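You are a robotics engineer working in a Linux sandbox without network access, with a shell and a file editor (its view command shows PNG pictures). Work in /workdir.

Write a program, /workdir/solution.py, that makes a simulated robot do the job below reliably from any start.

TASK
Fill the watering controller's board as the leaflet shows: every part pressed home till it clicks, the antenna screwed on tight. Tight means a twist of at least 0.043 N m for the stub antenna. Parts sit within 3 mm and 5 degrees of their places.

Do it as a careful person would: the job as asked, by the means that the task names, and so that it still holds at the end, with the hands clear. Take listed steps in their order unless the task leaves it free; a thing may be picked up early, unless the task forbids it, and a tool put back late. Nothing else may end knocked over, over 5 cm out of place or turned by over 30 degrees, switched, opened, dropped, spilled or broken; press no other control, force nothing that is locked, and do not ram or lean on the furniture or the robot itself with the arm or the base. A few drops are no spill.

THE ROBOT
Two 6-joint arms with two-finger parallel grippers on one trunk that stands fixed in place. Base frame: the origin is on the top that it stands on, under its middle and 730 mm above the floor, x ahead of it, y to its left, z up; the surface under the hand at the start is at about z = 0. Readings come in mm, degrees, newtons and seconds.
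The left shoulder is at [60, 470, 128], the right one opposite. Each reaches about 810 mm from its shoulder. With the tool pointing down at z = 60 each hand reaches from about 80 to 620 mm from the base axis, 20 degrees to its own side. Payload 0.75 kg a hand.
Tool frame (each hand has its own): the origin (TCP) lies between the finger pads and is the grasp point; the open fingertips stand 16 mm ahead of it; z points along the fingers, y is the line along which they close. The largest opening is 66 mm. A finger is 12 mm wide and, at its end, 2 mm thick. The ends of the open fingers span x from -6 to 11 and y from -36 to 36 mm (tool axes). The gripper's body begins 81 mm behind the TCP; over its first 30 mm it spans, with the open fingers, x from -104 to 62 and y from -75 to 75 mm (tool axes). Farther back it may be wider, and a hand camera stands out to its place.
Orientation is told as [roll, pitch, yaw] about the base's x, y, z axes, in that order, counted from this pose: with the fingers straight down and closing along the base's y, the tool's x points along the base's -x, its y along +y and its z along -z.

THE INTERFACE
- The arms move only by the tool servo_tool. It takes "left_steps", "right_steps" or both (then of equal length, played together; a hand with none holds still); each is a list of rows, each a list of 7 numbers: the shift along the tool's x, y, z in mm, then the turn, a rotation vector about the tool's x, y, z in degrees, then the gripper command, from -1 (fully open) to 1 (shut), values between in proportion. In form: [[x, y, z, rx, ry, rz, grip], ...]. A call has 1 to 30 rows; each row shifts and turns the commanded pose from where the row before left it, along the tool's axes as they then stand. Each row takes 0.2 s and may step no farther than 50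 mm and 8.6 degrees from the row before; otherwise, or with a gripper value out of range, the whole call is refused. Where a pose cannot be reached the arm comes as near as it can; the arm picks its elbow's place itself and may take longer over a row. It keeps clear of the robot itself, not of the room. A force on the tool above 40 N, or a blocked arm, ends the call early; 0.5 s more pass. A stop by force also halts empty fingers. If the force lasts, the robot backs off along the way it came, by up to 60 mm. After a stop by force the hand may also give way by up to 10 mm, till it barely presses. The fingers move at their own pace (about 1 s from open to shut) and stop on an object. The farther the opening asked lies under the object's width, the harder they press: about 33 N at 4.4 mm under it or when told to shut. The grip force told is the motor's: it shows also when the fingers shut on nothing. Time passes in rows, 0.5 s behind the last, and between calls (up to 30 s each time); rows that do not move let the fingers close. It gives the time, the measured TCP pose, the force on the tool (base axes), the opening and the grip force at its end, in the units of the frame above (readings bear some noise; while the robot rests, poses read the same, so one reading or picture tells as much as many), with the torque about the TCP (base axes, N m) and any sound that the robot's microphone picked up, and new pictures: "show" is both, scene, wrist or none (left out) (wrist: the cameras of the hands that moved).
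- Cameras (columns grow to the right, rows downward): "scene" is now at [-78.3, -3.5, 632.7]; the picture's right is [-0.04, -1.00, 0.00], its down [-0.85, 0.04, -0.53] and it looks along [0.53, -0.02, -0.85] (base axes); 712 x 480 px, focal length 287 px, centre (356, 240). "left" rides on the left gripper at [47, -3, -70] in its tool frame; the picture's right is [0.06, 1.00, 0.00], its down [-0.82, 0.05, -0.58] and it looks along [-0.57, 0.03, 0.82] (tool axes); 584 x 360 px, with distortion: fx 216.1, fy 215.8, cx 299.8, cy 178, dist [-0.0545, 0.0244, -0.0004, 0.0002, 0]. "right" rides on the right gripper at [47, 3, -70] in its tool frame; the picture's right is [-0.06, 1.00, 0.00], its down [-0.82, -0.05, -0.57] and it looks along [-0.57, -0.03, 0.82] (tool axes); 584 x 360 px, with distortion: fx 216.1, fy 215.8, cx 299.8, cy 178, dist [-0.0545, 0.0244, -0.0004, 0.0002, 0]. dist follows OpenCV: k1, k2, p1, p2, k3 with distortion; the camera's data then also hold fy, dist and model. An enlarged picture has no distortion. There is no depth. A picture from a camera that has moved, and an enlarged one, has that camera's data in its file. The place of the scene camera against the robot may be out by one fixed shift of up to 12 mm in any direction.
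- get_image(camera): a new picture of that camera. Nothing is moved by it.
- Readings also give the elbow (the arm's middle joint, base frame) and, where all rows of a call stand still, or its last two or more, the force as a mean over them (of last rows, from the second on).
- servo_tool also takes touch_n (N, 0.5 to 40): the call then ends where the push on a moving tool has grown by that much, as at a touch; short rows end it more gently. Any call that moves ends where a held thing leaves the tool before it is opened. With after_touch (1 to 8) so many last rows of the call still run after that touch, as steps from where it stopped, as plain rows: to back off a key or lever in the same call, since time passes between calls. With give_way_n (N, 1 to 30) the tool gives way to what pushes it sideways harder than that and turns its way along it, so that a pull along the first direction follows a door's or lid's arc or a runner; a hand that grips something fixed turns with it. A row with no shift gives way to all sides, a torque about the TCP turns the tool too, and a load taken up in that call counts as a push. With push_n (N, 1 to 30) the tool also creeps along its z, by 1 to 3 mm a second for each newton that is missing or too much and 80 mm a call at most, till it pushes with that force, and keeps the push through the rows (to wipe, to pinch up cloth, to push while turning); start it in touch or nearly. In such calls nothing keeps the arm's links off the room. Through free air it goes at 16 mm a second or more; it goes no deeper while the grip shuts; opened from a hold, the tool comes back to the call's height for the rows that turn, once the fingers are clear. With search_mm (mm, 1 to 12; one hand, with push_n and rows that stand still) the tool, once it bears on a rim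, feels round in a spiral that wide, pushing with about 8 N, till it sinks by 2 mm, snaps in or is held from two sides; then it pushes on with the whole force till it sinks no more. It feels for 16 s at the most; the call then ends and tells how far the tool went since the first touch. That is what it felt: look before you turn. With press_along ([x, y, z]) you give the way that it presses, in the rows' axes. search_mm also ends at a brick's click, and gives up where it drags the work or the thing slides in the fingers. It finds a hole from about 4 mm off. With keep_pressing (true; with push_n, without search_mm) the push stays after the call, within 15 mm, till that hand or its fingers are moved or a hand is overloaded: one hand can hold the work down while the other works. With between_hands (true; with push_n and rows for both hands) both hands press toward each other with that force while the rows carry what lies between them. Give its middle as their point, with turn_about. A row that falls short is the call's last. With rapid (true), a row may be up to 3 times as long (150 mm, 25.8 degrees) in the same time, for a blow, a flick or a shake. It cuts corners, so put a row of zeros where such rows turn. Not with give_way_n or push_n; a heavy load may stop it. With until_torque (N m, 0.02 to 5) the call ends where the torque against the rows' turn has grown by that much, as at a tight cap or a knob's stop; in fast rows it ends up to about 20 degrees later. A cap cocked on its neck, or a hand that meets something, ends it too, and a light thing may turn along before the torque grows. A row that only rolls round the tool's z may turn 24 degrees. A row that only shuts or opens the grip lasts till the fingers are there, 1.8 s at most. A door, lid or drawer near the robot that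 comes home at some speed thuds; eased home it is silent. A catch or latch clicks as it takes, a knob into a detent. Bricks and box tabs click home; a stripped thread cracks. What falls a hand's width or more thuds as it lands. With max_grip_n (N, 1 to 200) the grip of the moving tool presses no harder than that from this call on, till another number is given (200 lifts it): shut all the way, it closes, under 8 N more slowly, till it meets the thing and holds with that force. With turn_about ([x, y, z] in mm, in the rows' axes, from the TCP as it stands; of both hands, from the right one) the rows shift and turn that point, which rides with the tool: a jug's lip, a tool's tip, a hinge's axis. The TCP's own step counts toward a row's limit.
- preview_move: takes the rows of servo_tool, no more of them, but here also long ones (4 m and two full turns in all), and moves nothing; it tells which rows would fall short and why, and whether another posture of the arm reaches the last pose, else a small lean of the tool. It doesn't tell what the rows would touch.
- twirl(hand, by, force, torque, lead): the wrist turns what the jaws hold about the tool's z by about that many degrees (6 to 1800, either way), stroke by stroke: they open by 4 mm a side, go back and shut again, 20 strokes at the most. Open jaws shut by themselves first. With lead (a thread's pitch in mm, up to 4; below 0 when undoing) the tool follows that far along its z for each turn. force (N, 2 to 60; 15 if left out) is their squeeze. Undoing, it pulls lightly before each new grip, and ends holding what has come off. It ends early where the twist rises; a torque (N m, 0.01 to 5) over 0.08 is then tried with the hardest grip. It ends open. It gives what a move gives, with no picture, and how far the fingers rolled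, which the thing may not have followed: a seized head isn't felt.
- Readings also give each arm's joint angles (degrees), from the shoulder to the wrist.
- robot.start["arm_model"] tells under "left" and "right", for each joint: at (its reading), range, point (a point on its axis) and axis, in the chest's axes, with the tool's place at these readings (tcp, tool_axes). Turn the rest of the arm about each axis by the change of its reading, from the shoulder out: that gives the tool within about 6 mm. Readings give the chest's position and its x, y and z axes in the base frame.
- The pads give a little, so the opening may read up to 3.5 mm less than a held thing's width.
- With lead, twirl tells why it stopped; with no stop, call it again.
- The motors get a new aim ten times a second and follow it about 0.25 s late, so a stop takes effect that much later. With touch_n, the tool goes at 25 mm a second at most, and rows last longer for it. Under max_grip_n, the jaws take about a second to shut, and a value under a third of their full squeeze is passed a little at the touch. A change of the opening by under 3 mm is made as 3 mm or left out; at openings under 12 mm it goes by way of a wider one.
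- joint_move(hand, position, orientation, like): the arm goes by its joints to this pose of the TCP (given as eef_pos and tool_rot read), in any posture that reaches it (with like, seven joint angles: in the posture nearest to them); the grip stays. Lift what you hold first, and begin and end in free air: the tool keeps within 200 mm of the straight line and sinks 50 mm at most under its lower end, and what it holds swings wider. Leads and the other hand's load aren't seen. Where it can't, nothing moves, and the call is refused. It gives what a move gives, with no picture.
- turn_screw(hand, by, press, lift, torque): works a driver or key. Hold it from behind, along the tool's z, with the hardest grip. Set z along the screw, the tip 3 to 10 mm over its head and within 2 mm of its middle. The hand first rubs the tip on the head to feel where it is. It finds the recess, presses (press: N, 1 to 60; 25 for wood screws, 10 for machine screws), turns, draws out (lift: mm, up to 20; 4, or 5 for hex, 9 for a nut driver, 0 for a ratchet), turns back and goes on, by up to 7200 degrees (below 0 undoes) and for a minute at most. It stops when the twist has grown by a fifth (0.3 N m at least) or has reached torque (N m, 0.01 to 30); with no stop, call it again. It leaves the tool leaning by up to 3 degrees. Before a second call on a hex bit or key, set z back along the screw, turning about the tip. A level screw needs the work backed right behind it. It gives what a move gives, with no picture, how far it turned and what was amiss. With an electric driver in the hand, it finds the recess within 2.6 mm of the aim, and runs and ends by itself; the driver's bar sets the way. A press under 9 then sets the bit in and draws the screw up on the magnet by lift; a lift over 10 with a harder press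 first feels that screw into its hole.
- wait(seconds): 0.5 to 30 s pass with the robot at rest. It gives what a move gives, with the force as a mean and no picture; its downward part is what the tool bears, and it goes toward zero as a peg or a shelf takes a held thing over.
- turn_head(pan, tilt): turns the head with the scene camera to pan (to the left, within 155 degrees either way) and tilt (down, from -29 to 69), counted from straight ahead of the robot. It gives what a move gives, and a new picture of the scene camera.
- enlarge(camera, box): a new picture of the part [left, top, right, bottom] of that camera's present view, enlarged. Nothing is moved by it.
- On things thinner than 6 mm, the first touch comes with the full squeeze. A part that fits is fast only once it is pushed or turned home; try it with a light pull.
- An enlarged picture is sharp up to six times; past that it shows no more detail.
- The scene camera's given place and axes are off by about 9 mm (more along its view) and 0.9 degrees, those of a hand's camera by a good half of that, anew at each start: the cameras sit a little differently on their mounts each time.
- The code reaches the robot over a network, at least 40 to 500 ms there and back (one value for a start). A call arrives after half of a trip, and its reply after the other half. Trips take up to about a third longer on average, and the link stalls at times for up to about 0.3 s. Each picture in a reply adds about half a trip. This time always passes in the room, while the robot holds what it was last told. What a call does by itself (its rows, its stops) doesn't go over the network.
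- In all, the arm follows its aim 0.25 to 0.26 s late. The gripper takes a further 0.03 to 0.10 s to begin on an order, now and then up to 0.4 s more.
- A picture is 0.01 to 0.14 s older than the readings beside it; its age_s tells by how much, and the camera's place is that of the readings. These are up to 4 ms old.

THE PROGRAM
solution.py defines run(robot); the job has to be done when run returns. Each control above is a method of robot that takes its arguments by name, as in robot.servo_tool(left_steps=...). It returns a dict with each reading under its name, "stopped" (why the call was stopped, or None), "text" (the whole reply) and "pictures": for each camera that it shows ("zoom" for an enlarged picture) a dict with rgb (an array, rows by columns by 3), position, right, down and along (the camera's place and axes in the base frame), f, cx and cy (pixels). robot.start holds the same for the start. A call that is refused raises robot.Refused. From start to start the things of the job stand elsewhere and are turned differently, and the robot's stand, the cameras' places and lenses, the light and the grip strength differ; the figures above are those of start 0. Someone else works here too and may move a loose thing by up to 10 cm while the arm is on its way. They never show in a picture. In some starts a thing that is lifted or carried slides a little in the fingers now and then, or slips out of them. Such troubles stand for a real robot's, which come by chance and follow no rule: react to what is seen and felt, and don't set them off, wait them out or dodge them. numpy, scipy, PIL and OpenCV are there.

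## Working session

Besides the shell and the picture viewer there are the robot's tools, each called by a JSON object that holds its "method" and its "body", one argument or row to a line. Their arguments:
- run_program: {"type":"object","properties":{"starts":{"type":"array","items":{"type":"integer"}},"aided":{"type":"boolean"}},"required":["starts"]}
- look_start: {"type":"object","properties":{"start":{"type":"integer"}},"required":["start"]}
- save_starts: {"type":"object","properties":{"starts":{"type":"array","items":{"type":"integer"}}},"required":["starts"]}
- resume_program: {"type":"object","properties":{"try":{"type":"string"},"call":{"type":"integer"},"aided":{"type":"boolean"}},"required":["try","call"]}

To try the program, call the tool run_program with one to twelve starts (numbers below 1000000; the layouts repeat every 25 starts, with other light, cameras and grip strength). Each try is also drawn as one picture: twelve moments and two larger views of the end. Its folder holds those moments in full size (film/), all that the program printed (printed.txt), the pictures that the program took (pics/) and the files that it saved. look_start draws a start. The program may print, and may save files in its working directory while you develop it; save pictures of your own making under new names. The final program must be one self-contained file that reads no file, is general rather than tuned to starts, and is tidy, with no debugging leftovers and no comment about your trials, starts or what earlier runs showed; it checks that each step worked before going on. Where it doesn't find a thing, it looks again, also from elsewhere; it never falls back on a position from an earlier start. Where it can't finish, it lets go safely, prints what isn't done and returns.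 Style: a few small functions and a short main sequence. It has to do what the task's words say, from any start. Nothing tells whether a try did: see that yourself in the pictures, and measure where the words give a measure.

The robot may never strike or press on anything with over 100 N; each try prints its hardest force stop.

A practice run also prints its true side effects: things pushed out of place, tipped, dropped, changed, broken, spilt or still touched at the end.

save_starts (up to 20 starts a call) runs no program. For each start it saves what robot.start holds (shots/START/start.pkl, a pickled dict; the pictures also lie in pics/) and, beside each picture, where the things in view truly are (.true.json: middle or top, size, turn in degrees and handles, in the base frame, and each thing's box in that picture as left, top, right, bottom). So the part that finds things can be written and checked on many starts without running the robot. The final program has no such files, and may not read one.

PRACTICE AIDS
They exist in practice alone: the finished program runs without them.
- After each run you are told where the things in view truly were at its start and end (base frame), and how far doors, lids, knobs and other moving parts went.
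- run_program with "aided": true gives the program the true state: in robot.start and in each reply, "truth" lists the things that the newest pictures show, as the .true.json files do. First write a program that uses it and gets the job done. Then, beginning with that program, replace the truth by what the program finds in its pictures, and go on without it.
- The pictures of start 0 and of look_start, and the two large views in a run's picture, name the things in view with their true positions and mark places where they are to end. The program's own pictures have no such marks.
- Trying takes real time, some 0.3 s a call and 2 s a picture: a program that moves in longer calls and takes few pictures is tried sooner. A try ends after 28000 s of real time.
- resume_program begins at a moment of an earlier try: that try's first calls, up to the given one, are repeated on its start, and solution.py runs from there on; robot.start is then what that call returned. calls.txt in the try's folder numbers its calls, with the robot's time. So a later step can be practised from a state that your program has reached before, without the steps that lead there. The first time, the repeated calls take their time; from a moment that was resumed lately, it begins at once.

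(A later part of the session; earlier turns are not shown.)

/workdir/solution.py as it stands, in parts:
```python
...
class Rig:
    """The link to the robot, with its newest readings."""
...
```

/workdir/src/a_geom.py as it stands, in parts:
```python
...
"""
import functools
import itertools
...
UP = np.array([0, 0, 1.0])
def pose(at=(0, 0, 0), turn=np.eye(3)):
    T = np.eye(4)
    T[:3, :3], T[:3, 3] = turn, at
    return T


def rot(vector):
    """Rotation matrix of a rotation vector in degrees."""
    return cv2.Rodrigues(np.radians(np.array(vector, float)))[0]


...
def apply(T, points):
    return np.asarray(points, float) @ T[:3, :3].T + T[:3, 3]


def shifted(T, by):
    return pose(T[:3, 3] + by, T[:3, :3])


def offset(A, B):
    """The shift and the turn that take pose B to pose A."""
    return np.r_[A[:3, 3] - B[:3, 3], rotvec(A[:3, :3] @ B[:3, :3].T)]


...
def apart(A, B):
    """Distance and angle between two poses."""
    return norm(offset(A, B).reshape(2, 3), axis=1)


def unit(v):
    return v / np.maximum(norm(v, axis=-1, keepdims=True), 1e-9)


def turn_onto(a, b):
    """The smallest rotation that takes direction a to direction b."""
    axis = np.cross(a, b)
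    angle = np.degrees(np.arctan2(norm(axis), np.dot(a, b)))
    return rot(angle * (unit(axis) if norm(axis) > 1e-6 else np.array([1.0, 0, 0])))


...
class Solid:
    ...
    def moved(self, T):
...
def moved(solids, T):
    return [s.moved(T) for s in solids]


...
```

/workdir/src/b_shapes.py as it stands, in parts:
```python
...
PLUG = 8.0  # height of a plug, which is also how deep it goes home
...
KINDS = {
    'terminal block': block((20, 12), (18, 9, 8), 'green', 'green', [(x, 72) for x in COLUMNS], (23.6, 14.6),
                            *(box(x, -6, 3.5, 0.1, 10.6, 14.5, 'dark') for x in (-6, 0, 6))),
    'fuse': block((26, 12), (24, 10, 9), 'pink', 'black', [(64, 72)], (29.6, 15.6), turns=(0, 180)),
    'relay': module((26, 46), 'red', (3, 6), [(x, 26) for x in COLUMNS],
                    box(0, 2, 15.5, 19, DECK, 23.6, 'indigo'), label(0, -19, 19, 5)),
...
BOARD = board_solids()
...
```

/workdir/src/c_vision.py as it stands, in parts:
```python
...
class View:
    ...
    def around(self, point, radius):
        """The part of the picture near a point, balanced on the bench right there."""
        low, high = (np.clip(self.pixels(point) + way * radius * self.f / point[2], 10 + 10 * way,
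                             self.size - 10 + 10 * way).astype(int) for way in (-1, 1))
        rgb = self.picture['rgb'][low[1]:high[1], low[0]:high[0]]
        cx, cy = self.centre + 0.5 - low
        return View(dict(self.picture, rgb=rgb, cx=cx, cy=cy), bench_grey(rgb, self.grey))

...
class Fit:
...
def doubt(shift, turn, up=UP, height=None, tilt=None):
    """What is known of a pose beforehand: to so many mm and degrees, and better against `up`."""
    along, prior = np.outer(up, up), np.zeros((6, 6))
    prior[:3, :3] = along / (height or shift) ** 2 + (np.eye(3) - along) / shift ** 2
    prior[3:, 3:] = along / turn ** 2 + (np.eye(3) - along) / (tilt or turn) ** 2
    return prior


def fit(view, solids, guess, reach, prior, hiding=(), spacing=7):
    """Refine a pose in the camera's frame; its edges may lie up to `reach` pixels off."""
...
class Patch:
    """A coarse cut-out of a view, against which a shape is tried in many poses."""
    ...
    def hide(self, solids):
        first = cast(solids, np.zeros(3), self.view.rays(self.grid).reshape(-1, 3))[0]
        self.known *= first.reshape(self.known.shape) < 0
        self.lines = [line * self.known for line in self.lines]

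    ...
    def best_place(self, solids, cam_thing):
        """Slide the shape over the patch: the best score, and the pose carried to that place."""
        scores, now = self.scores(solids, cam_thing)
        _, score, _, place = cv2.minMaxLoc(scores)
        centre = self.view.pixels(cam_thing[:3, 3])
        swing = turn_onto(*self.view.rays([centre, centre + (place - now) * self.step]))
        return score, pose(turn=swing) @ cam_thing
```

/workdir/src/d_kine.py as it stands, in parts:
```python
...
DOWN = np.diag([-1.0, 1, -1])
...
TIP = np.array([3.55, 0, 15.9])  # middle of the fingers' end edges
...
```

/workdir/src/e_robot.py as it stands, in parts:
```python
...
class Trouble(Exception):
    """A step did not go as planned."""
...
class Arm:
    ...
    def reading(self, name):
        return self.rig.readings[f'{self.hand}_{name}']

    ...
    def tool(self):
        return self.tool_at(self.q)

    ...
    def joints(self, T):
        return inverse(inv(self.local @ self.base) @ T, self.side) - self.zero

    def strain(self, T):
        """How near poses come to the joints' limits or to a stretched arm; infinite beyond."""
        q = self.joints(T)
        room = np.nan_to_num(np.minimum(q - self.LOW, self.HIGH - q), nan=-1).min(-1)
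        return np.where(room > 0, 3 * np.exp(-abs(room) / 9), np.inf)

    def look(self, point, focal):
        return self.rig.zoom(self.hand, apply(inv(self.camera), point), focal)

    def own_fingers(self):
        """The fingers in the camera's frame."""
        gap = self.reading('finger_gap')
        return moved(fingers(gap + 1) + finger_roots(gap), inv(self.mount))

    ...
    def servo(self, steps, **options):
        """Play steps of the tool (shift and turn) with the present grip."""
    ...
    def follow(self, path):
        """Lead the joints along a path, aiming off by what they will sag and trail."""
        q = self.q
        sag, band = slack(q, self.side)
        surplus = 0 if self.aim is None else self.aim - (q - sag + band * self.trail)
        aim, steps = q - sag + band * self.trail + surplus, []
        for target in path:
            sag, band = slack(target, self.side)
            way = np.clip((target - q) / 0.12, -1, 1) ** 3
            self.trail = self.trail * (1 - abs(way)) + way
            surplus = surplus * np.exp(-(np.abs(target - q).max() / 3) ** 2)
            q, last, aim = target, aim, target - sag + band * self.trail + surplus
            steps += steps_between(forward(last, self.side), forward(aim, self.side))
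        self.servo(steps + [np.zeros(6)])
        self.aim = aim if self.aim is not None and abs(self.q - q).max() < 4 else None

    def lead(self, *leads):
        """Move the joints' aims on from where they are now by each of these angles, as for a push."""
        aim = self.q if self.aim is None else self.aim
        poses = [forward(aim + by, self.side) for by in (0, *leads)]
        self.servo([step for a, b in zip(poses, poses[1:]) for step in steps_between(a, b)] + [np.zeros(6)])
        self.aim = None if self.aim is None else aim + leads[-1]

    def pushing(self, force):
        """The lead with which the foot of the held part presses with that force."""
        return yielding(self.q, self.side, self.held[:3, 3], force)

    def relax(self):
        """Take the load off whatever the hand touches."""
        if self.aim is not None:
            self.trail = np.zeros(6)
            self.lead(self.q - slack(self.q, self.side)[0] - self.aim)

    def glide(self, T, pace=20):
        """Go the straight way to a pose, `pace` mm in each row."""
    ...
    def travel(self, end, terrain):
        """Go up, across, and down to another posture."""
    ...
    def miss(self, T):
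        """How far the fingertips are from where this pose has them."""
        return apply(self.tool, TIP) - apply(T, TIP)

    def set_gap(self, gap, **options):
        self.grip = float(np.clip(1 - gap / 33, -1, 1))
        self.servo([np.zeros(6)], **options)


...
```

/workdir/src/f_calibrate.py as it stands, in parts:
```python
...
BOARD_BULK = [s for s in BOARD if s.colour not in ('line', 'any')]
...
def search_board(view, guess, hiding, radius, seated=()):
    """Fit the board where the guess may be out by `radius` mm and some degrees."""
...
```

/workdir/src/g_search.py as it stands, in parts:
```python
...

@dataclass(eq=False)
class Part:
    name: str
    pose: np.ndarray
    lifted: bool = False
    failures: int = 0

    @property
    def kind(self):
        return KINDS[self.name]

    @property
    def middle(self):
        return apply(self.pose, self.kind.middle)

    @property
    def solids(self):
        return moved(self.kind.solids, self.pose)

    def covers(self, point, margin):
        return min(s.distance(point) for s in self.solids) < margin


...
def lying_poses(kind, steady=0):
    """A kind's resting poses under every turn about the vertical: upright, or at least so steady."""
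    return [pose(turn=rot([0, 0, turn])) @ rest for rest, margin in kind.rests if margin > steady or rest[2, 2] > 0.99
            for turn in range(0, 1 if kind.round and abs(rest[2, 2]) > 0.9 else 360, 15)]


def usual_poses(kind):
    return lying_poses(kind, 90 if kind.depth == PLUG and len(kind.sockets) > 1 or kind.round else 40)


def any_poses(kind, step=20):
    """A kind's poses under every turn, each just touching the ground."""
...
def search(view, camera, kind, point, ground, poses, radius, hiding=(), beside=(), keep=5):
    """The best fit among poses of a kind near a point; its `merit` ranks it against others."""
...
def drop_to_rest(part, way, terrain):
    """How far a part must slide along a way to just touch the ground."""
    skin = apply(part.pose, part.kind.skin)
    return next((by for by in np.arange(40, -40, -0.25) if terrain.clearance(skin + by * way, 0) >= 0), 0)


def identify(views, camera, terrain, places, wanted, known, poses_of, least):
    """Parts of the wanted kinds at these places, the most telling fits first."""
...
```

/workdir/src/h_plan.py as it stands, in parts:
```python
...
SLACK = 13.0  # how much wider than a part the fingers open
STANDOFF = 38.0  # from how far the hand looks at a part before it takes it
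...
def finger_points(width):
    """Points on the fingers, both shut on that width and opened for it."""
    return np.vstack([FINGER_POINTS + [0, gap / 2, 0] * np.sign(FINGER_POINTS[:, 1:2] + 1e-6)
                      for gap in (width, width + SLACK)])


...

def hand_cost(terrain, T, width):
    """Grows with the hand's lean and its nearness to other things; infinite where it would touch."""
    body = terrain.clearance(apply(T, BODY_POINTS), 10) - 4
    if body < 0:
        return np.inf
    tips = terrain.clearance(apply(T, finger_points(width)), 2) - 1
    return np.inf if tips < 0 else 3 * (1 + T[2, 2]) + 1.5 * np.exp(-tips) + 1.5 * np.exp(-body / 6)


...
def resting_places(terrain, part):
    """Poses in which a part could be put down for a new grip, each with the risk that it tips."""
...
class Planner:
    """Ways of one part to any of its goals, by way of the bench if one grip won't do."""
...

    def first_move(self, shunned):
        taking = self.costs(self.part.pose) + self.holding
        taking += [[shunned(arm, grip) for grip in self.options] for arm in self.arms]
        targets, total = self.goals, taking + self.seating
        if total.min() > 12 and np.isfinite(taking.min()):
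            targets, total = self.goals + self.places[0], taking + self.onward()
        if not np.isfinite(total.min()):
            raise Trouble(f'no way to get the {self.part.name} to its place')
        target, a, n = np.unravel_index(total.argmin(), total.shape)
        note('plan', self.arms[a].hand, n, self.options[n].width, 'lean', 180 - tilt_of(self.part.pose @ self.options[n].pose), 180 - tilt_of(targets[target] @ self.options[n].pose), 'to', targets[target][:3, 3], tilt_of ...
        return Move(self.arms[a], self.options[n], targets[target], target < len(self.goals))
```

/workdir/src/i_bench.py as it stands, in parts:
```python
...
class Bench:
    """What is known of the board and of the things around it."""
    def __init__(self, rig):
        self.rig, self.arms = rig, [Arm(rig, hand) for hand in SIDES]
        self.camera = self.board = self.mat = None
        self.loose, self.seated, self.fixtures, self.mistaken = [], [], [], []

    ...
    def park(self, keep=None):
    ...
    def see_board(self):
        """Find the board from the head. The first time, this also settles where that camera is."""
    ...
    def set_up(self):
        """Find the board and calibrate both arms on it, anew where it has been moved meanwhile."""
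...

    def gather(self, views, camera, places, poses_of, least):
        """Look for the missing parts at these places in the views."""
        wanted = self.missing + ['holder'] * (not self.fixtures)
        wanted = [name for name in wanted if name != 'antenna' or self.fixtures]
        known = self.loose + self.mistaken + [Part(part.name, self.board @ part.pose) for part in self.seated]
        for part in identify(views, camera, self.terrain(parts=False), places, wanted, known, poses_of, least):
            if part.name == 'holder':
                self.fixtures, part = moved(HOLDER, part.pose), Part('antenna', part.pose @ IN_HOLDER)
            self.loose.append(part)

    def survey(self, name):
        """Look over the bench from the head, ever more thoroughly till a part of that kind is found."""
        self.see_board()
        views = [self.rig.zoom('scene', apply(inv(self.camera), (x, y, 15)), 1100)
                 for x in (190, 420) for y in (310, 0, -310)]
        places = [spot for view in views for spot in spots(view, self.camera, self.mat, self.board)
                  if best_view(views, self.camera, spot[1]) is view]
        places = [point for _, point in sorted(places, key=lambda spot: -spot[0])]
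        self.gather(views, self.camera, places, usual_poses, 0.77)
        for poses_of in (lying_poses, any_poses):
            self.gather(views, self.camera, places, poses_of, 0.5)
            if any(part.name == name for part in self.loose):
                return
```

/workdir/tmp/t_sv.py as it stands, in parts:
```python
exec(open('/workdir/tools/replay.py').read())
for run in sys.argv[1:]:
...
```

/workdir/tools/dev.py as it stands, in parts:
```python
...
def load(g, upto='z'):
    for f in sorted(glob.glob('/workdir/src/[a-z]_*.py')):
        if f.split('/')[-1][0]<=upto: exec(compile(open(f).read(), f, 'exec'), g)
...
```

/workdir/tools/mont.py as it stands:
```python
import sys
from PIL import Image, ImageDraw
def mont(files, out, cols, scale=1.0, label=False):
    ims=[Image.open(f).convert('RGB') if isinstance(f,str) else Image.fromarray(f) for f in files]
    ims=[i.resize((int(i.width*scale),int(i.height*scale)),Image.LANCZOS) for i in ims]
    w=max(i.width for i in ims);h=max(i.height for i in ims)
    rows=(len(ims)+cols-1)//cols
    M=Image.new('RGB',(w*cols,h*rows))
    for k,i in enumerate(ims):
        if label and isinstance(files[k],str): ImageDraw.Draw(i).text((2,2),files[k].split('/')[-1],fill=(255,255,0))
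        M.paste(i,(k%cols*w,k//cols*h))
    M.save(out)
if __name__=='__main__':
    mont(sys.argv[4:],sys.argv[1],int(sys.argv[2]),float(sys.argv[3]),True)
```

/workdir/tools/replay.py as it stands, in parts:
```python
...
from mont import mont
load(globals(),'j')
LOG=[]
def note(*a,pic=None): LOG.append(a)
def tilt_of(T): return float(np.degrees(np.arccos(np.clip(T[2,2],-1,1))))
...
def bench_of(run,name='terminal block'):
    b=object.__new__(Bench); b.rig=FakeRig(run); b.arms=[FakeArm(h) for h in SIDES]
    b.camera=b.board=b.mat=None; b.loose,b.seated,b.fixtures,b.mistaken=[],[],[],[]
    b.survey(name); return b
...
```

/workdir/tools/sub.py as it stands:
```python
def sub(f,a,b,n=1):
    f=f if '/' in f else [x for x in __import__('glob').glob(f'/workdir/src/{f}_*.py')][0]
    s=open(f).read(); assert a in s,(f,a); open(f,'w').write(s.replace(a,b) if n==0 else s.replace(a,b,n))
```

```bash
cd /workdir; grep -h -E "=====| over | down | home |heard|TROUBLE" runs/014_start28/log.txt | awk '/=====/{printf "\n%s ",$4} / over /{o=$0} / down /{sub(/.*\] \[/,"",o); sub(/.* down /,""); printf "| %s D%s ",o,$0} / home /{sub(/.* home /,""); printf "H%s ",$0} /TROUBLE/{printf "T "}' | sed 's/  */ /g' | cut -c1-330 | head -40; grep -h -E " push " runs/014_start28/log.txt | sed 's/  */ /g' | cut -d' ' -f4- | head -40
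```

```text
terminal | 0.6 12.8] D[ 1.2 1.5 8.2 0.7 -0.8 0.3] [-8.5 7.4 15.4] H[-0.2 -0.2 -1.4 -0.3 -0.7 0.4] 
terminal T 
terminal T 
terminal T 
terminal T 
terminal T 
terminal T 
terminal T 
terminal T 
terminal T 
terminal T 
terminal T 
terminal T 
terminal T 
terminal T 
terminal T 
terminal T 
terminal T 
terminal T 
terminal T 
terminal T 
terminal T 
terminal T 
terminal T 
terminal T 
terminal T 
terminal T 
terminal T 
terminal T 
terminal T 
terminal T 
terminal T 
terminal T 
terminal T 
terminal T 
terminal T 
terminal T 
fuse 
fuse | 1.6 13.2] D[-0.4 0.3 6.9 0. 0.3 0. ] [-0.7 -1.9 12.1] H[ 0. 0.4 0.8 0.2 0.2 -0. ] 
4 [330.6 94.6 54.6] [-6.3 7.2 18.9]
8 [330.6 94.6 54.5] [-7.3 2.9 24. ]
12 [330.7 94.7 54.4] [-6.6 7.3 26.3]
16 [330.7 94.6 53.8] [-4.5 7.2 30.1]
20 [329.3 96.3 45.2] [-0.2 -0.5 27. ]
4 [344.3 -81. 51.4] [ 0.2 0. 11.8]
4 [297.8 94.7 55.1] [ 3. -4.6 12.4]
8 [297.9 94.7 55. ] [ 2.4 -3.7 16.3]
12 [297.9 94.7 55. ] [ 1.1 -2.1 18.5]
16 [297.7 94.9 54. ] [ 3.1 -5.4 22.6]
4 [299. 51.2 54.6] [ 3.4 -5. 14.7]
8 [299. 51.2 54.6] [-1.8 2.6 14.7]
12 [299. 51.2 54.6] [-3.4 2.8 18.2]
16 [299. 51.2 54.4] [-0.1 -0.6 22.1]
20 [298.6 51.2 53.3] [ 1.6 -3.7 26.2]
4 [298.4 6.9 54.2] [ 0.2 -0.9 12. ]
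8 [298.3 7. 54.2] [ 4.5 -6.8 16.4]
12 [298.3 7. 54.1] [ 3.3 -5.9 20.3]
16 [298.2 7.1 54. ] [-0.5 0. 21.9]
20 [298.1 6.9 53.3] [-1.7 3.1 22.8]
4 [303. -39.3 57.6] [ 1.3 -1.6 12.2]
8 [303. -39.3 57.5] [ 3.2 -4.9 16.5]
12 [303. -39.2 57.5] [ 1.6 -3.5 19.8]
16 [302.9 -39.2 57.4] [ 0.7 -0.7 22.3]
20 [302.9 -39.3 56.7] [ 2.1 -3.3 26.4]
4 [ 299.5 -125. 57.8] [-2.6 -2. 21.2]
8 [ 299.6 -125. 57.7] [-1.3 -0.4 25.2]
12 [ 299.6 -125.1 57.6] [ 0.6 2.3 32.1]
16 [ 299.8 -125.2 50.5] [ 1.8 4.1 22. ]
4 [298.4 -80.9 51.6] [ 1.1 1.9 11.6]
8 [298.3 -80.9 51.6] [-1.2 -2.5 11.1]
12 [298.5 -80.8 50.8] [ 0.4 0.4 14.1]
4 [227. -0.9 53.4] [ 1.6 -2.2 11.3]
8 [227.1 -0.9 53.4] [ 2.3 -6.4 17.3]
12 [227. -0.6 52.3] [-1.3 4.1 16.4]
4 [227.8 35.2 53. ] [-0.5 0.7 12.4]
8 [228. 35.3 52. ] [ 0. 1.8 14.6]
4 [227.3 90.2 54.2] [-2.7 4.4 11.2]
8 [227.3 90.2 54.1] [-1.5 3.5 15.9]
12 [227.4 90.1 53.1] [-1.9 3.5 18.6]
```

```bash
cd /workdir; for r in 014_start28 014_start26; do grep -h -E "=====| over | down | home " runs/$r/log.txt | awk '/=====/{n=$4} / over /{o=$0} / down /{sub(/.*\] \[/,"",o); sub(/.* down /,""); printf "\n%s| %s D%s ",n,o,$0} / home /{sub(/.* home /,""); printf "H%s ",$0}' | sed 's/  */ /g' | cut -c1-200; done
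```

```text
terminal| 0.6 12.8] D[ 1.2 1.5 8.2 0.7 -0.8 0.3] [-8.5 7.4 15.4] H[-0.2 -0.2 -1.4 -0.3 -0.7 0.4] 
fuse| 1.6 13.2] D[-0.4 0.3 6.9 0. 0.3 0. ] [-0.7 -1.9 12.1] H[ 0. 0.4 0.8 0.2 0.2 -0. ] 
relay| 1.6 9.2] D[ 0.3 0.2 2.2 -0.1 -0.4 -0.1] [ 1.1 -1.2 5.7] H[ 0.1 0.1 0.9 -0.1 -0.5 -0. ] 
relay| 0.3 12.3] D[-0.3 0.1 2. -0.1 -0.1 -0.2] [-5.5 9.4 5. ] H[-0. -0. 0.5 -0.2 -0.2 -0.2] 
relay| 0.8 11.5] D[-0. 0.1 1.7 0.2 -0.1 0.2] [ 1.7 -3.5 8.4] H[ 0.2 0. 0.7 0.3 -0.1 0.1] 
relay| 3.2 9.1] D[-0.3 0. 2. 0.1 -0.1 0.2] [ 4.9 -8.3 10.3] H[-0. 0.1 1.1 0.3 -0.1 0.4] 
wireless| 1.2 13.1] D[-0.5 -0.2 7.7 0.1 0.3 -0.1] [-0.3 -0.4 18.7] H[-0.2 0.1 0.4 0. 0.3 -0.4] 
power| 0.4 11.3] D[-0.7 -0.1 7.2 -0. 0.3 0.1] [ 1.2 1.8 15.8] H[-0.3 -0.1 0.7 -0.4 0.3 -0. ] 
soil| 1.7 10.1] D[ 0.1 0.1 2.1 0.3 -0.3 -0.1] [ 2.8 -7.8 10.9] H[-0.2 0.1 0.9 0.2 -0.4 -0.1] 
clock| 1.9 9. ] D[-0.4 -0.3 2.1 0. 0.1 -0.2] [-0.2 -0.1 7.9] H[-0.2 -0.1 0.9 0.1 -0.3 -0.1] 
main| 0.4 11. ] D[-0.1 0.2 1.6 0. -0.2 -0.3] [ 1.2 -3.1 10.9] H[ 0. 0.2 0.4 -0.2 -0.2 -0.2] 
alarm| 0.5 11.7] D[-0.3 0.1 1.6 -0. 0.1 -0.1] [ 1.2 2.8 13.7] H[ 0.1 -0.1 0.7 0.4 0.2 -0.1] 
display| 0.8 11.4] D[ 0.2 -0.3 1.4 0.2 -0. 0. ] [2.1 3. 9.1] H[-0.1 -0.2 0.4 -0.1 0.2 0. ] 
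knob| 0.7 14.9] D[ 2.3 -0.3 2.9 0. -0.3 -0.1] [ 0. -0.7 14.4] 
knob| 2.4 14.2] D[ 0.3 -1.5 3. -0.3 -0.2 0.3] [0. 0.4 9.8] H[ 1.5 -3.6 -10.1 -0.3 0.3 -0.5] 
antenna| 0.7 10.1] D[-0.4 0.9 2.6 -0.1 0.1 -0.1] [ 2.3 2.8 12.8] 

fuse| 0.5 12.6] D[0. 0.1 5.4 0.3 0.1 0.3] [ 2.1 2.3 12.7] H[0.1 0. 0.7 0.3 0.2 0.2] 
relay| 0.3 11.5] D[ 0.3 0.2 1.9 0. 0. -0.1] [ 1.4 -1.6 9.2] H[ 0. 0.1 0.8 0.2 0.1 -0.1] 
relay| 0.5 10.7] D[ 0.7 0.7 7.4 0.3 -0.4 0.2] [ 0.6 0.4 16.6] 
relay| 0.3 10.6] D[-0.1 -0.3 1.7 0.3 -0. -0.2] [0.4 1. 7.8] H[-0.2 -0. 0.8 0.3 -0.1 -0.8] 
relay| 0.7 11.6] D[ 0.3 -0.1 2.2 0. 0. 0.4] [ 4.9 -7.1 12.7] H[-0.1 -0.4 1.2 0.5 -0.1 0. ] 
relay| 1. 12.3] D[ 0.6 -0.2 7.8 0.1 -0. 0.1] [ 0.4 -4. 16.3] 
relay| 0.6 12.1] D[ 0.9 0. 8. 0.3 -0.4 -0.1] [ 1.5 -4.7 16.3] H[ 0.2 -0.1 0.5 0.1 -0.1 0. ] 
wireless| 0.2 12.6] D[ 0.2 0.3 7.4 0. 0.2 -0.2] [-4. -6. 16.7] H[ 0. 0. 0.8 0.1 -0. -0.2] 
power| 0.3 12.3] D[-0.1 -0.3 1.5 0.2 0.3 0.2] [ 1.1 -0.8 7.4] H[-0.1 0.1 0.3 -0.1 0.4 0.1] 
soil| 0.3 10.5] D[ 0.1 -0.2 2. -0.1 0. -0.1] [ 2.8 -7.8 11.5] H[ 0.1 0.3 0.8 0.2 -0.1 0.1] 
main| 0.7 20.1] D[-0.5 0.2 2.4 -0.2 -0.2 -0. ] [ 1. -1.3 5.4] H[ 0.1 0. 0.5 0.1 -0.3 0.1] 
alarm| 0.8 9.8] D[-0.5 0.2 2. 0.1 0.1 -0.1] [-0.5 1.3 7.1] H[-0.1 0.5 0.7 -0. 0.2 -0. ] 
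display| 0.3 14. ] D[-0.2 -0.3 1.5 0.2 -0. -0.3] [0.7 1.9 6.1] H[ 0.2 -0.2 0.1 -0.2 -0.1 -0.3] 
knob| 0.8 12.7] D[-0.7 -0.9 3.5 -0.1 0. 0. ] [ 1.4 -0.6 15. ] 
antenna| 0.7 8.6] D[-0.6 0.5 3. -0.1 -0. -0.1] [0.7 1. 9.6] 
```

```bash
cd /workdir; ls pics | head -30; ls runs/002_start1/pics | head -20; ls runs/004_start0/pics | head; head -30 truth_all.txt | cut -c1-200
```

```text
000_left.json
000_left.png
000_right.json
000_right.png
000_scene.json
000_scene.png
000_left.json
000_left.png
000_right.json
000_right.png
000_scene.json
000_scene.png
003_scene.json
003_scene.png
004_zoom.json
004_zoom.png
--- 0
  alarm buzzer         [280.0, -312.0, 21.0] [32.0, 22.0, 20.0] 159.0 0 [11.0, 31.0] 
  carrier board        [329.0, -65.0, 26.0] [286.0, 200.0, 30.0] -90.0 0 [11.0, 41.0] 
  display module       [184.0, -115.0, 9.0] [46.0, 38.0, 17.0] 28.0 7 [-2.0, 20.0] 
  main controller      [268.0, 130.0, 20.0] [34.0, 60.0, 18.0] -89.0 0 [11.0, 29.0] 
  power module         [334.0, -260.0, 23.0] [24.0, 42.0, 23.0] -88.0 0 [11.0, 34.0] 
  soil sensor board    [316.0, 196.0, 21.0] [22.0, 34.0, 19.0] 29.0 0 [11.0, 30.0] 
  terminal block       [458.0, -22.0, 17.0] [20.0, 12.0, 21.0] -71.0 90 [11.0, 23.0] 
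  terminal block       [465.0, -76.0, 17.0] [20.0, 12.0, 21.0] 29.0 90 [11.0, 23.0] 
  terminal block       [470.0, 158.0, 17.0] [20.0, 12.0, 21.0] 10.0 90 [11.0, 23.0] 
  terminal block       [500.0, -86.0, 17.0] [20.0, 12.0, 21.0] 178.0 90 [11.0, 23.0] 
  timer board          [188.0, 161.0, 10.0] [26.0, 38.0, 18.0] -158.0 41 [-6.0, 27.0] 
  valve relay          [162.0, 316.0, 12.0] [26.0, 46.0, 24.0] 6.0 180 [0.0, 24.0] 
  valve relay          [353.0, 127.0, 23.0] [26.0, 46.0, 24.0] -95.0 0 [11.0, 35.0] 
  valve relay          [353.0, 274.0, 23.0] [26.0, 46.0, 24.0] -70.0 0 [11.0, 35.0] 
  valve relay          [509.0, -161.0, 23.0] [26.0, 46.0, 24.0] -171.0 0 [11.0, 35.0] 
  wireless board       [199.0, -341.0, 15.0] [26.0, 48.0, 18.0] 49.0 17 [-1.0, 31.0] 
--- 1
  alarm buzzer         [246.0, -207.0, 21.0] [32.0, 22.0, 20.0] 96.0 0 [11.0, 31.0] 
  carrier board        [278.0, -15.0, 26.0] [286.0, 200.0, 30.0] -90.0 0 [11.0, 41.0] 
  display module       [116.0, -168.0, 8.0] [46.0, 38.0, 17.0] -169.0 0 [0.0, 17.0] 
  main controller      [127.0, 159.0, 10.0] [34.0, 60.0, 18.0] 123.0 2 [0.0, 21.0] 
  power module         [462.0, -218.0, 23.0] [24.0, 42.0, 23.0] 5.0 0 [11.0, 34.0] 
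  soil sensor board    [180.0, 267.0, 21.0] [22.0, 34.0, 19.0] -32.0 0 [11.0, 30.0] 
  terminal block       [411.0, -86.0, 17.0] [20.0, 12.0, 21.0] -114.0 90 [11.0, 23.0] 
  terminal block       [420.0, -197.0, 17.0] [20.0, 12.0, 21.0] 122.0 90 [11.0, 23.0] 
  terminal block       [452.0, -126.0, 17.0] [20.0, 12.0, 21.0] -139.0 90 [11.0, 23.0] 
  terminal block       [466.0, -5.0, 17.0] [20.0, 12.0, 21.0] 16.0 90 [11.0, 23.0] 
  timer board          [189.0, 380.0, 20.0] [26.0, 38.0, 18.0] 93.0 0 [11.0, 29.0] 
  valve relay          [291.0, 233.0, 23.0] [26.0, 46.0, 24.0] 127.0 0 [11.0, 35.0] 
```

View /workdir/runs/004_start0/pics/004_zoom.png

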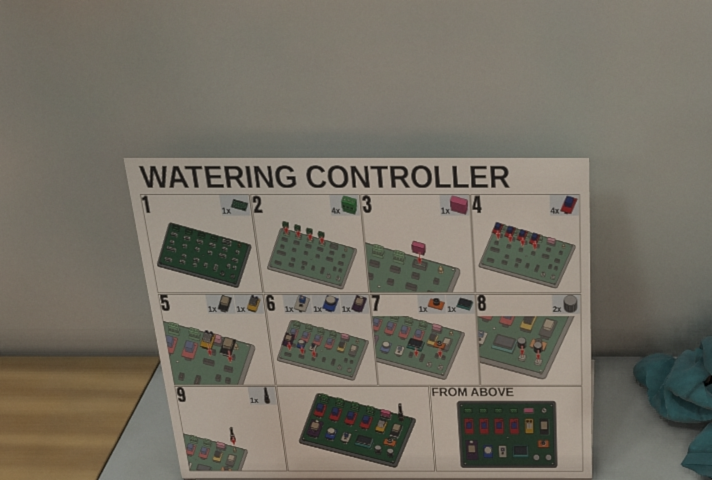

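```bash
cd /workdir; ls runs/004_start0/pics | grep png | tr '\n' ' '; ls -d runs/*/ | wc -l; ls runs/005_start0/pics | grep png | tr '\n' ' ' | cut -c1-400
```

```text
000_left.png 000_right.png 000_scene.png 003_scene.png 004_zoom.png 005_zoom.png 006_zoom.png 007_zoom.png 008_zoom.png 009_zoom.png 010_zoom.png 011_zoom.png 29
000_left.png 000_right.png 000_scene.png 003_scene.png 004_zoom.png 005_zoom.png 006_zoom.png 007_zoom.png 009_left.png 010_zoom.png 011_zoom.png 012_zoom.png 013_zoom.png 014_zoom.png 015_zoom.png 
```

```bash
cd /workdir; cp src/j_work.py tmp/j_old.py; cat > /tmp/p.py <<'EOF'
exec(open('tools/sub.py').read())
sub('g',"""    return lying_poses(kind, 90 if kind.depth == PLUG and len(kind.sockets) > 1 or kind.round else 40)""",
'''    """Upright, but for the plain blocks, which lie on any side."""
    return lying_poses(kind, 90 * (len(kind.sockets) > 1))''')
sub('e',"""            way = np.clip((target - q) / 0.12, -1, 1) ** 3
            self.trail = self.trail * (1 - abs(way)) + way
""","""            self.trail = np.clip(self.trail + (target - q) / 0.03, -1, 1)
""")
sub('i','''    def survey(self, name):
        """Look over the bench from the head, ever more thoroughly till a part of that kind is found."""
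        self.see_board()
''','''    def lying(self, name):
        return [part for part in self.loose if part.name == name]

    def survey(self, name):
        """Look over the bench from the head, ever more thoroughly till a part of that kind is found.

        Tells the places where something stands out.
        """
        self.see_board()
''')
sub('i','''        self.gather(views, self.camera, places, usual_poses, 0.77)
        for poses_of in (lying_poses, any_poses):
            self.gather(views, self.camera, places, poses_of, 0.5)
            if any(part.name == name for part in self.loose):
                return
''','''        if self.fell_at is not None:
            on_board = apply(self.board, [(u, v, 8) for u in range(-135, 136, 30) for v in range(-90, 91, 30)])
            places += [point for point in on_board if norm((point - self.fell_at)[:2]) < 110]
            places.sort(key=lambda point: norm(point - self.fell_at))
        self.gather(views, self.camera, places, usual_poses, 0.77)
        for poses_of in (lying_poses, any_poses):
            self.gather(views, self.camera, places, poses_of, 0.5)
            if self.lying(name):
                break
        return places
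''')
sub('i',"self.camera = self.board = self.mat = None","self.camera = self.board = self.mat = self.fell_at = None")
sub('i','''    def gather(self''','''    @property
    def known(self):
        """All parts whose place is known, and what has wrongly been taken for one."""
        return self.loose + self.mistaken + [Part(part.name, self.board @ part.pose) for part in self.seated]

    def gather(self''')
sub('i','''        known = self.loose + self.mistaken + [Part(part.name, self.board @ part.pose) for part in self.seated]
        for part in identify(views, camera, self.terrain(parts=False), places, wanted, known, poses_of, least):''',
'''        for part in identify(views, camera, self.terrain(parts=False), places, wanted, self.known, poses_of, least):''')
sub('tools/replay.py','b.camera=b.board=b.mat=None','b.camera=b.board=b.mat=b.fell_at=None')
EOF
python /tmp/p.py
cat > src/j_work.py <<'EOF'


# ---------------------------------------------------------------- making sure of a part

def go(bench, arm, T):
    """Bring a hand to a pose, the other arm being out of the way."""
    bench.park(keep=arm)
    if (apart(arm.tool, T) < (25, 15)).all():
        return arm.glide(T)
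    arm.local = np.eye(4)
    if not np.isfinite(arm.joints(T)).all():
        raise Trouble('the place is out of reach')
    arm.travel(arm.joints(T), bench.terrain(arm.part))


def visit(bench, point, eyes=()):
    """Bring a hand's camera over a point, on another side than those eyes; tells the arm."""
    terrain, options = bench.terrain(), []
    for arm, turn, lean in itertools.product(bench.arms, range(0, 360, 30), (0, 20, -20, 40, -40)):
        R = rot([0, 0, turn]) @ rot([0, lean, 0]) @ DOWN
        T = pose(point - R[:, 2] * 75, R)
        alike = max([unit((T @ arm.mount)[:3, 3] - point) @ unit(eye - point) for eye in eyes], default=0)
        options.append((arm.strain(T) + hand_cost(terrain, T, 50) + arm.parked + 10 * alike, arm, T))
    cost, arm, T = min(options, key=lambda option: option[0])
    if not np.isfinite(cost):
        raise Trouble('the place cannot be looked at')
    go(bench, arm, T)
    return arm


def find(bench, name):
    """A part of this kind, sought from the head and then, place by place, with a hand's camera."""
    places, eyes = [] if bench.lying(name) else bench.survey(name), []
    for point in places:
        if not bench.lying(name) and len(eyes) < 10 and not any(part.covers(point, 10) for part in bench.known):
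            with contextlib.suppress(Trouble):
                arm = visit(bench, point)
                eyes.append(arm.camera)
                bench.gather([arm.look(point, 300)], arm.camera, [point], any_poses, 0.6)
    if not bench.lying(name):
        bench.mistaken.clear()
        raise Trouble(f'no {name} is to be seen')
    return min(bench.lying(name), key=lambda part: (part.failures, not part.lifted, -part.middle[1]))


def twin(kind, T, like):
    """Of the poses in which a part looks as it does at T, the plainest or the one most like another."""
    if not kind.round:
        return min((T @ pose(turn=rot([0, 0, turn])) for turn in kind.turns), key=lambda P: apart(P, like)[1])
    across = unit(np.cross(UP, T[:3, 2]) if abs(T[2, 2]) < 0.98 else np.cross([0, 1, 0], T[:3, 2]))
    return pose(T[:3, 3], np.c_[across, np.cross(T[:3, 2], across), T[:3, 2]])


def sight(bench, arm, part):
    """Fit the part in the hand's picture, and tell whether that can be trusted."""
    kind, camera = part.kind, arm.camera
    view = arm.look(part.middle, 500).around(apply(inv(camera), part.middle), 90)
    ground = apply(part.pose, kind.corners)[:, 2].min()
    beside = moved(bench.fixtures, inv(camera))
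    seen = Fit(np.eye(4), merit=-np.inf)
    for poses in ([shifted(part.pose, -ground * UP)] + lying_poses(kind), any_poses(kind)):
        if seen.score < 0.65:
            again = search(view, camera, kind, part.middle, ground, poses, 14, arm.own_fingers(), beside, 6)
            seen = max(seen, again, key=lambda f: f.merit)
    found = Part(part.name, twin(kind, camera @ seen.pose, part.pose))
    agrees = norm(found.middle - part.middle) < 8 and (kind.round or apart(found.pose, part.pose)[1] < 20)
    drop = drop_to_rest(found, -UP, bench.terrain(parts=False))
    note('sight', part.name, seen.score, seen.merit, 'moved', found.middle - part.middle, apart(found.pose, part.pose)[1], 'tilt', tilt_of(found.pose), 'drop', drop, pic=(view, kind.solids, seen.pose))  #D
    if seen.score > 0.45:
        correction = pose(-UP * drop * (abs(drop) < 4))
        part.pose, arm.local = correction @ found.pose, correction @ arm.local
    return seen.score > (0.48 if agrees else 0.65)


def locate(bench, arm, part):
    """Make sure of the part's pose, from other sides if need be. One that isn't there is forgotten."""
    eyes, supposed = [], Part(part.name, part.pose)
    while not sight(bench, arm, part):
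        eyes.append(arm.camera[:3, 3])
        if len(eyes) == 3:
            bench.forget(part)
            bench.mistaken.append(supposed)
            raise Trouble(f'the {part.name} is not where it was seen')
        arm = visit(bench, part.middle, eyes)


def approach(bench, part, goals):
    """Bring a hand up to the part, till the look from there bears the planned move out."""
    planner, looked = Planner(bench.arms, bench.terrain(part), part, goals), None
    for _ in range(6):
        move = planner.first_move(lambda *way: 3 * part.tried.count(way) - 1.5 * (way == looked))
        if move is None:
            if looked:
                return None
            arm, looked = visit(bench, part.middle), 'from above'
        else:
            arm, ready = move.arm, part.pose @ move.grip.pose @ pose(-STANDOFF * UP)
            if looked and not arm.parked and (apart(arm.tool, ready) < (12, 12)).all():
                return move
            go(bench, arm, ready)
            looked = arm, move.grip
        locate(bench, arm, part)
    raise Trouble(f'no steady view of the {part.name}')


# ---------------------------------------------------------------- taking and leaving a part

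def look_ahead(arm):
    return arm.look(apply(arm.tool, (0, 0, 35)), 420)


def see_held(arm, view):
    """Follow the part between the fingers, where it may have slid or turned."""
    kind, hiding, prior = arm.part.kind, arm.own_fingers(), doubt(3, 8, arm.mount[1, :3], 1, 3)
    seen = fit(view, kind.solids, inv(arm.mount) @ arm.held, 14, prior, hiding)
    if seen.score < 0.68:
        patch = Patch(view, apply(inv(arm.mount) @ arm.held, kind.middle), kind.radius + 12)
        patch.hide(hiding)
        for turn in (0, -12, 12, -25, 25, -40, 40):
            guess = inv(arm.mount) @ pose(TIP, rot([0, turn, 0])) @ pose(-TIP) @ arm.held
            again = fit(view, kind.solids, patch.best_place(kind.solids, guess)[1], 14, prior, hiding)
            seen = again if again.score > seen.score + 0.03 else seen
    note('held', seen.score, offset(arm.mount @ seen.pose, arm.held), 'gap', arm.reading('finger_gap'), pic=(view, kind.solids, seen.pose, hiding))  #D
    if seen.score > 0.4:
        found = arm.mount @ seen.pose
        arm.held = pose(found[:3, 3], turn_onto(arm.held[:3, 2], found[:3, 2]) @ arm.held[:3, :3]) if kind.round else found


def take(arm, part, grip):
    """Grip the part and lift it."""
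    T = part.pose @ grip.pose
    part.tried.append((arm, grip))
    arm.set_gap(grip.width + SLACK, max_grip_n=200)
    arm.glide(T @ pose(-13 * UP))
    arm.glide(T, 5)
    if norm(arm.miss(T)) > 1.6:
        arm.glide(T)
    note('at part', arm.miss(T))  #D
    if norm(arm.miss(T)) > 3.5:
        raise Trouble(f'something is in the way to the {part.name}')
    held = inv(arm.tool) @ part.pose
    arm.set_gap(0)
    note('gripped', arm.reading('finger_gap'), grip.width, arm.miss(T))  #D
    if abs(arm.reading('finger_gap') + 1.3 - grip.width) > 3:
        raise Trouble(f'the fingers did not close well on the {part.name}')
    held[1, 3] = inv(grip.pose)[1, 3]
    arm.part, arm.held, part.lifted = part, held, True
    arm.glide(shifted(arm.tool, STANDOFF * UP), 13)
    see_held(arm, look_ahead(arm))


def let_go(arm):
    """Open the fingers a little and draw the hand back."""
    arm.relax()
    arm.part = None
    arm.set_gap(min(arm.reading('finger_gap') + SLACK + 1.3, 66))
    arm.glide(arm.tool @ pose(-STANDOFF * UP), 13)


def put_down(bench, arm, target):
    """Set the held part down on the bench."""
    go(bench, arm, shifted(target, 30 * UP) @ inv(arm.held))
    see_held(arm, look_ahead(arm))
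    arm.glide(shifted(target, 8 * UP) @ inv(arm.held))
    arm.glide(shifted(target, -0.7 * UP) @ inv(arm.held), 4)
    note('put', offset(arm.tool @ arm.held, target), arm.reading('force'))  #D
    arm.part.pose = target
    let_go(arm)


def put_aside(bench, arm):
    """Set the held part down wherever the hand can do so with the least risk."""
    terrain = bench.terrain(arm.part)

    def cost(place):
        T = place[0] @ inv(arm.held)
        return place[1] + max(arm.strain(T), arm.strain(shifted(T, STANDOFF * UP)), arm.strain(T @ pose(-STANDOFF * UP))) \
            + hand_cost(terrain, T, arm.reading('finger_gap'))

    place = min(resting_places(terrain, arm.part), key=cost)
    if not np.isfinite(cost(place)):
        raise Trouble(f'there is no room to put the {arm.part.name} down')
    put_down(bench, arm, place[0])


def make_room(bench, part):
    """Move the part's nearest neighbour out of the way."""
    others = [other for other in bench.loose if other is not part and other.name != 'antenna']
    other = min(others, key=lambda other: norm(other.middle - part.middle) + 30 * other.failures, default=None)
    if other and norm(other.middle - part.middle) < 90:
        other.failures += 1
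        move = approach(bench, other, [place for place, risk in resting_places(bench.terrain(), other) if risk < 1.5])
        if move:
            take(move.arm, other, move.grip)
            put_down(bench, move.arm, move.target)
EOF
cat > src/k_seat.py <<'EOF'


# ---------------------------------------------------------------- seating a part

# Where to try a socket, one place after the other, against where it was seen.
PECKS = [(0, 0), (0, 0), (0.7, 0), (-0.7, 0), (0, 0.7), (0, -0.7)]


def see_seat(bench, arm):
    """Fit the held part and the board in one picture and correct the arm by it; tells whether that worked."""
    view = look_ahead(arm)
    see_held(arm, view)
    hiding = arm.own_fingers() + moved(arm.part.kind.solids, inv(arm.mount) @ arm.held)
    guess = inv(arm.camera) @ bench.board
    seen = fit(view, BOARD + bench.fitted, guess, 14, doubt(3, 1), hiding)
    if seen.score < 0.6:
        seen = max(seen, search_board(view, guess, hiding, 15, bench.fitted), key=lambda f: f.score)
    note('seat', seen.score, seen.marks, offset(arm.camera @ seen.pose, bench.board), pic=(view, BOARD + bench.fitted, seen.pose, hiding))  #D
    if seen.score < 0.5 or apart(arm.camera @ seen.pose, bench.board)[0] > 9:
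        return False
    arm.local = bench.board @ inv(arm.camera @ seen.pose) @ arm.local
    return True


def misfit(bench, arm, seat):
    """Where the held part's foot is, against where it will be once it is home."""
    return apply(inv(bench.board @ seat) @ arm.tool @ arm.held, (0, 0, 0))


def over(bench, arm, seat, at):
    """The hand's pose that has the held part at this offset from its seat."""
    return bench.board @ seat @ pose(at) @ inv(arm.held)


def line_up(bench, arm, seat):
    """Bring the held part close over its socket, by sight."""
    for _ in range(3):
        go(bench, arm, over(bench, arm, seat, (0, 0, 32)))
        if see_seat(bench, arm):
            if hand_cost(bench.terrain(arm.part), over(bench, arm, seat, (0, 0, 0)), arm.reading('finger_gap'), 0) > 99:
                raise Trouble(f'the {arm.part.name} has turned in the fingers')
            arm.glide(over(bench, arm, seat, (0, 0, arm.part.kind.depth + 9)), 8)
            if see_seat(bench, arm):
                return
        bench.see_board()
    raise Trouble('the seat is not clear to see')


def enter(bench, arm, seat):
    """Lower the held part into its socket; where it meets the rim, lift it and try close by."""
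    depth = arm.part.kind.depth
    for peck in PECKS:
        line_up(bench, arm, seat) if peck is PECKS[0] else None
        for height in (depth + 5.5, depth + 2.5, depth - 4):
            arm.glide(over(bench, arm, seat, (*peck, height)), 3)
            note('  step', misfit(bench, arm, seat))  #D
        if misfit(bench, arm, seat)[2] > depth - 2:
            arm.lead(arm.pushing(-3 * UP), arm.pushing(-6 * UP))
        note('peck', peck, offset(inv(bench.board @ seat) @ arm.tool @ arm.held, np.eye(4)), arm.reading('force'))  #D
        if misfit(bench, arm, seat)[2] < depth - 2:
            return
        arm.relax()
        arm.glide(over(bench, arm, seat, (*peck, depth + 9)), 5)
        if not see_seat(bench, arm):
            break
    raise Trouble(f'the {arm.part.name} does not go into its socket')


def press_home(bench, arm, seat):
    """Push straight down, harder step by step, till the part clicks."""
    arm.glide(over(bench, arm, seat, (0, 0, -1)), 3)
    push = arm.pushing(-4 * UP)
    for _ in range(9):
        note('push', misfit(bench, arm, seat), arm.reading('force'))  #D
        if arm.rig.latched or norm(arm.reading('force')) > 34 or norm(misfit(bench, arm, seat)[:2]) > 3.5:
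            break
        with contextlib.suppress(Trouble):
            arm.lead(push)
    if not arm.rig.latched:
        raise Trouble(f'the {arm.part.name} did not click')
    see_seat(bench, arm)  #D
    note('home', offset(inv(bench.board @ seat) @ arm.tool @ arm.held, np.eye(4)))  #D


def roll(arm, angle, pace, **options):
    """Turn the hand about its own axis, clockwise as seen from behind it."""
    count = int(abs(angle) / pace) + 1
    aim = None if arm.aim is None else arm.aim + arm.side * angle * np.eye(6)[5]
    arm.servo([(0, 0, 0, 0, 0, angle / count)] * count, **options)
    arm.aim = aim


def screw_on(bench, arm, seat):
    raise Trouble('not yet')


def check_seated(bench, arm, part):
    """Look whether the part has stayed on its seat now that the hand has left it."""
    view, hiding = arm.look(part.middle, 420), arm.own_fingers()
    seat = inv(bench.board) @ part.pose
    board = fit(view, BOARD + bench.fitted + moved(part.kind.solids, seat), inv(arm.camera) @ bench.board, 14, doubt(3, 1), hiding)
    seen = fit(view, part.kind.solids, board.pose @ seat, 10, doubt(3, 5), hiding + moved(BOARD_BULK + bench.fitted, board.pose))
    note('check', board.score, seen.score, offset(inv(board.pose) @ seen.pose, seat), pic=(view, part.kind.solids, seen.pose, hiding))  #D


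def recover(bench):
    """After a mishap: put down what is held, or note where it fell, and draw the hand back."""
    for arm in bench.arms:
        if arm.parked:
            continue
        try:
            if arm.part:
                arm.relax()
                arm.glide(shifted(arm.tool, 25 * UP), 8)
                if arm.reading('finger_gap') > 0.5:
                    put_aside(bench, arm)
                    continue
                bench.fell_at = arm.tool[:3, 3]
                bench.forget(arm.part)
            let_go(arm)
        except Trouble as trouble:
            note('TROUBLE in recover', trouble)  #D


def fill(bench, name, place):
    """Put a part of this kind on the seat at that place of the board."""
    kind, mishaps = KINDS[name], 0
    for _ in range(16):
        part = None
        try:
            part = find(bench, name)
            note('=====', name, place, part.middle)  #D
            move = approach(bench, part, [bench.board @ pose((*place, kind.sits), rot([0, 0, turn])) for turn in kind.turns])
            if move is None:
                if min(other.failures for other in bench.lying(name)) > 0:
                    make_room(bench, part)
                raise Trouble(f'there is no way to take the {name}')
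            arm, seat = move.arm, inv(bench.board) @ move.target
            take(arm, part, move.grip)
            if not move.final:
                put_down(bench, arm, move.target)
                continue
            arm.rig.sounds.clear()
            enter(bench, arm, seat)
            (screw_on if name == 'antenna' else press_home)(bench, arm, seat)
            part.pose = bench.board @ seat
            let_go(arm)
            check_seated(bench, arm, part)
            bench.loose.remove(part)
            bench.seated.append(Part(name, seat))
            return
        except Trouble as trouble:
            note('TROUBLE', trouble)  #D
            mishaps += 1
            if part:
                part.failures += 1
            recover(bench)
            if mishaps == 5:
                raise
    raise Trouble(f'the {name} could not be seated')


def run(robot):
    bench = Bench(Rig(robot))
    jobs = [(name, place) for name, kind in KINDS.items() for place in kind.seats]
    try:
        bench.set_up()
        while jobs:
            fill(bench, *jobs[0])
            jobs.pop(0)
    except Trouble as trouble:
        print(f'Stopped, as {trouble}. Not fitted: {", ".join(name for name, _ in jobs)}.')
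    with contextlib.suppress(Trouble):
        bench.park()
EOF
cat > /tmp/p.py <<'EOF'
exec(open('tools/sub.py').read())
sub('a','import functools','import contextlib\nimport functools')
sub('g','    failures: int = 0\n','    failures: int = 0\n    tried: list = field(default_factory=list)  # the arms and grips with which it has been taken\n')
sub('h','@dataclass\nclass Grip','@dataclass(eq=False)\nclass Grip')
sub('h','''def hand_cost(terrain, T, width):''','''def hand_cost(terrain, T, width, margin=1):''')
sub('h','BODY_POINTS), 10) - 4','BODY_POINTS), 10) - 4 * margin')
sub('h','finger_points(width)), 2) - 1','finger_points(width)), 2) - margin')
sub('h','''        if not np.isfinite(total.min()):
            raise Trouble(f'no way to get the {self.part.name} to its place')
''','''        if not np.isfinite(total.min()):
            return None
''')
sub('h','''    def first_move(self, shunned):
''','''    def first_move(self, shunned):
        """The first move of the best way, if there is any."""
''')
sub('i','''    def lying(self''','''    def forget(self, part):
        """Give up a part's place; for an antenna that has not been touched, its holder's too."""
        self.loose.remove(part)
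        if part.name == 'antenna' and not part.lifted:
            self.fixtures = []

    def lying(self''')
sub('tools/replay.py',"load(globals(),'j')","load(globals(),'k')")
EOF
python /tmp/p.py; cat tools/dev.py | head -20
```

```text
import sys, glob, pickle, json, time
import numpy as np, cv2
np.set_printoptions(precision=2, suppress=True, linewidth=170)
def load(g, upto='z'):
    for f in sorted(glob.glob('/workdir/src/[a-z]_*.py')):
        if f.split('/')[-1][0]<=upto: exec(compile(open(f).read(), f, 'exec'), g)
def draw(g, view, rgb, solids, T, hiding=(), col=(0,255,255), img=None):
    im=np.ascontiguousarray(rgb.copy()) if img is None else img
    e=g['find_edges'](view,solids,T,list(hiding),3,4)
    if e is not None:
        tr=g['match_edges'](view,e,T,.8)[1]
        for p,t in zip(e.pixels,tr):
            cv2.circle(im,(int(p[0]*16),int(p[1]*16)),12,col if t>.5 else (255,0,0),-1,cv2.LINE_AA,4)
    return im
```

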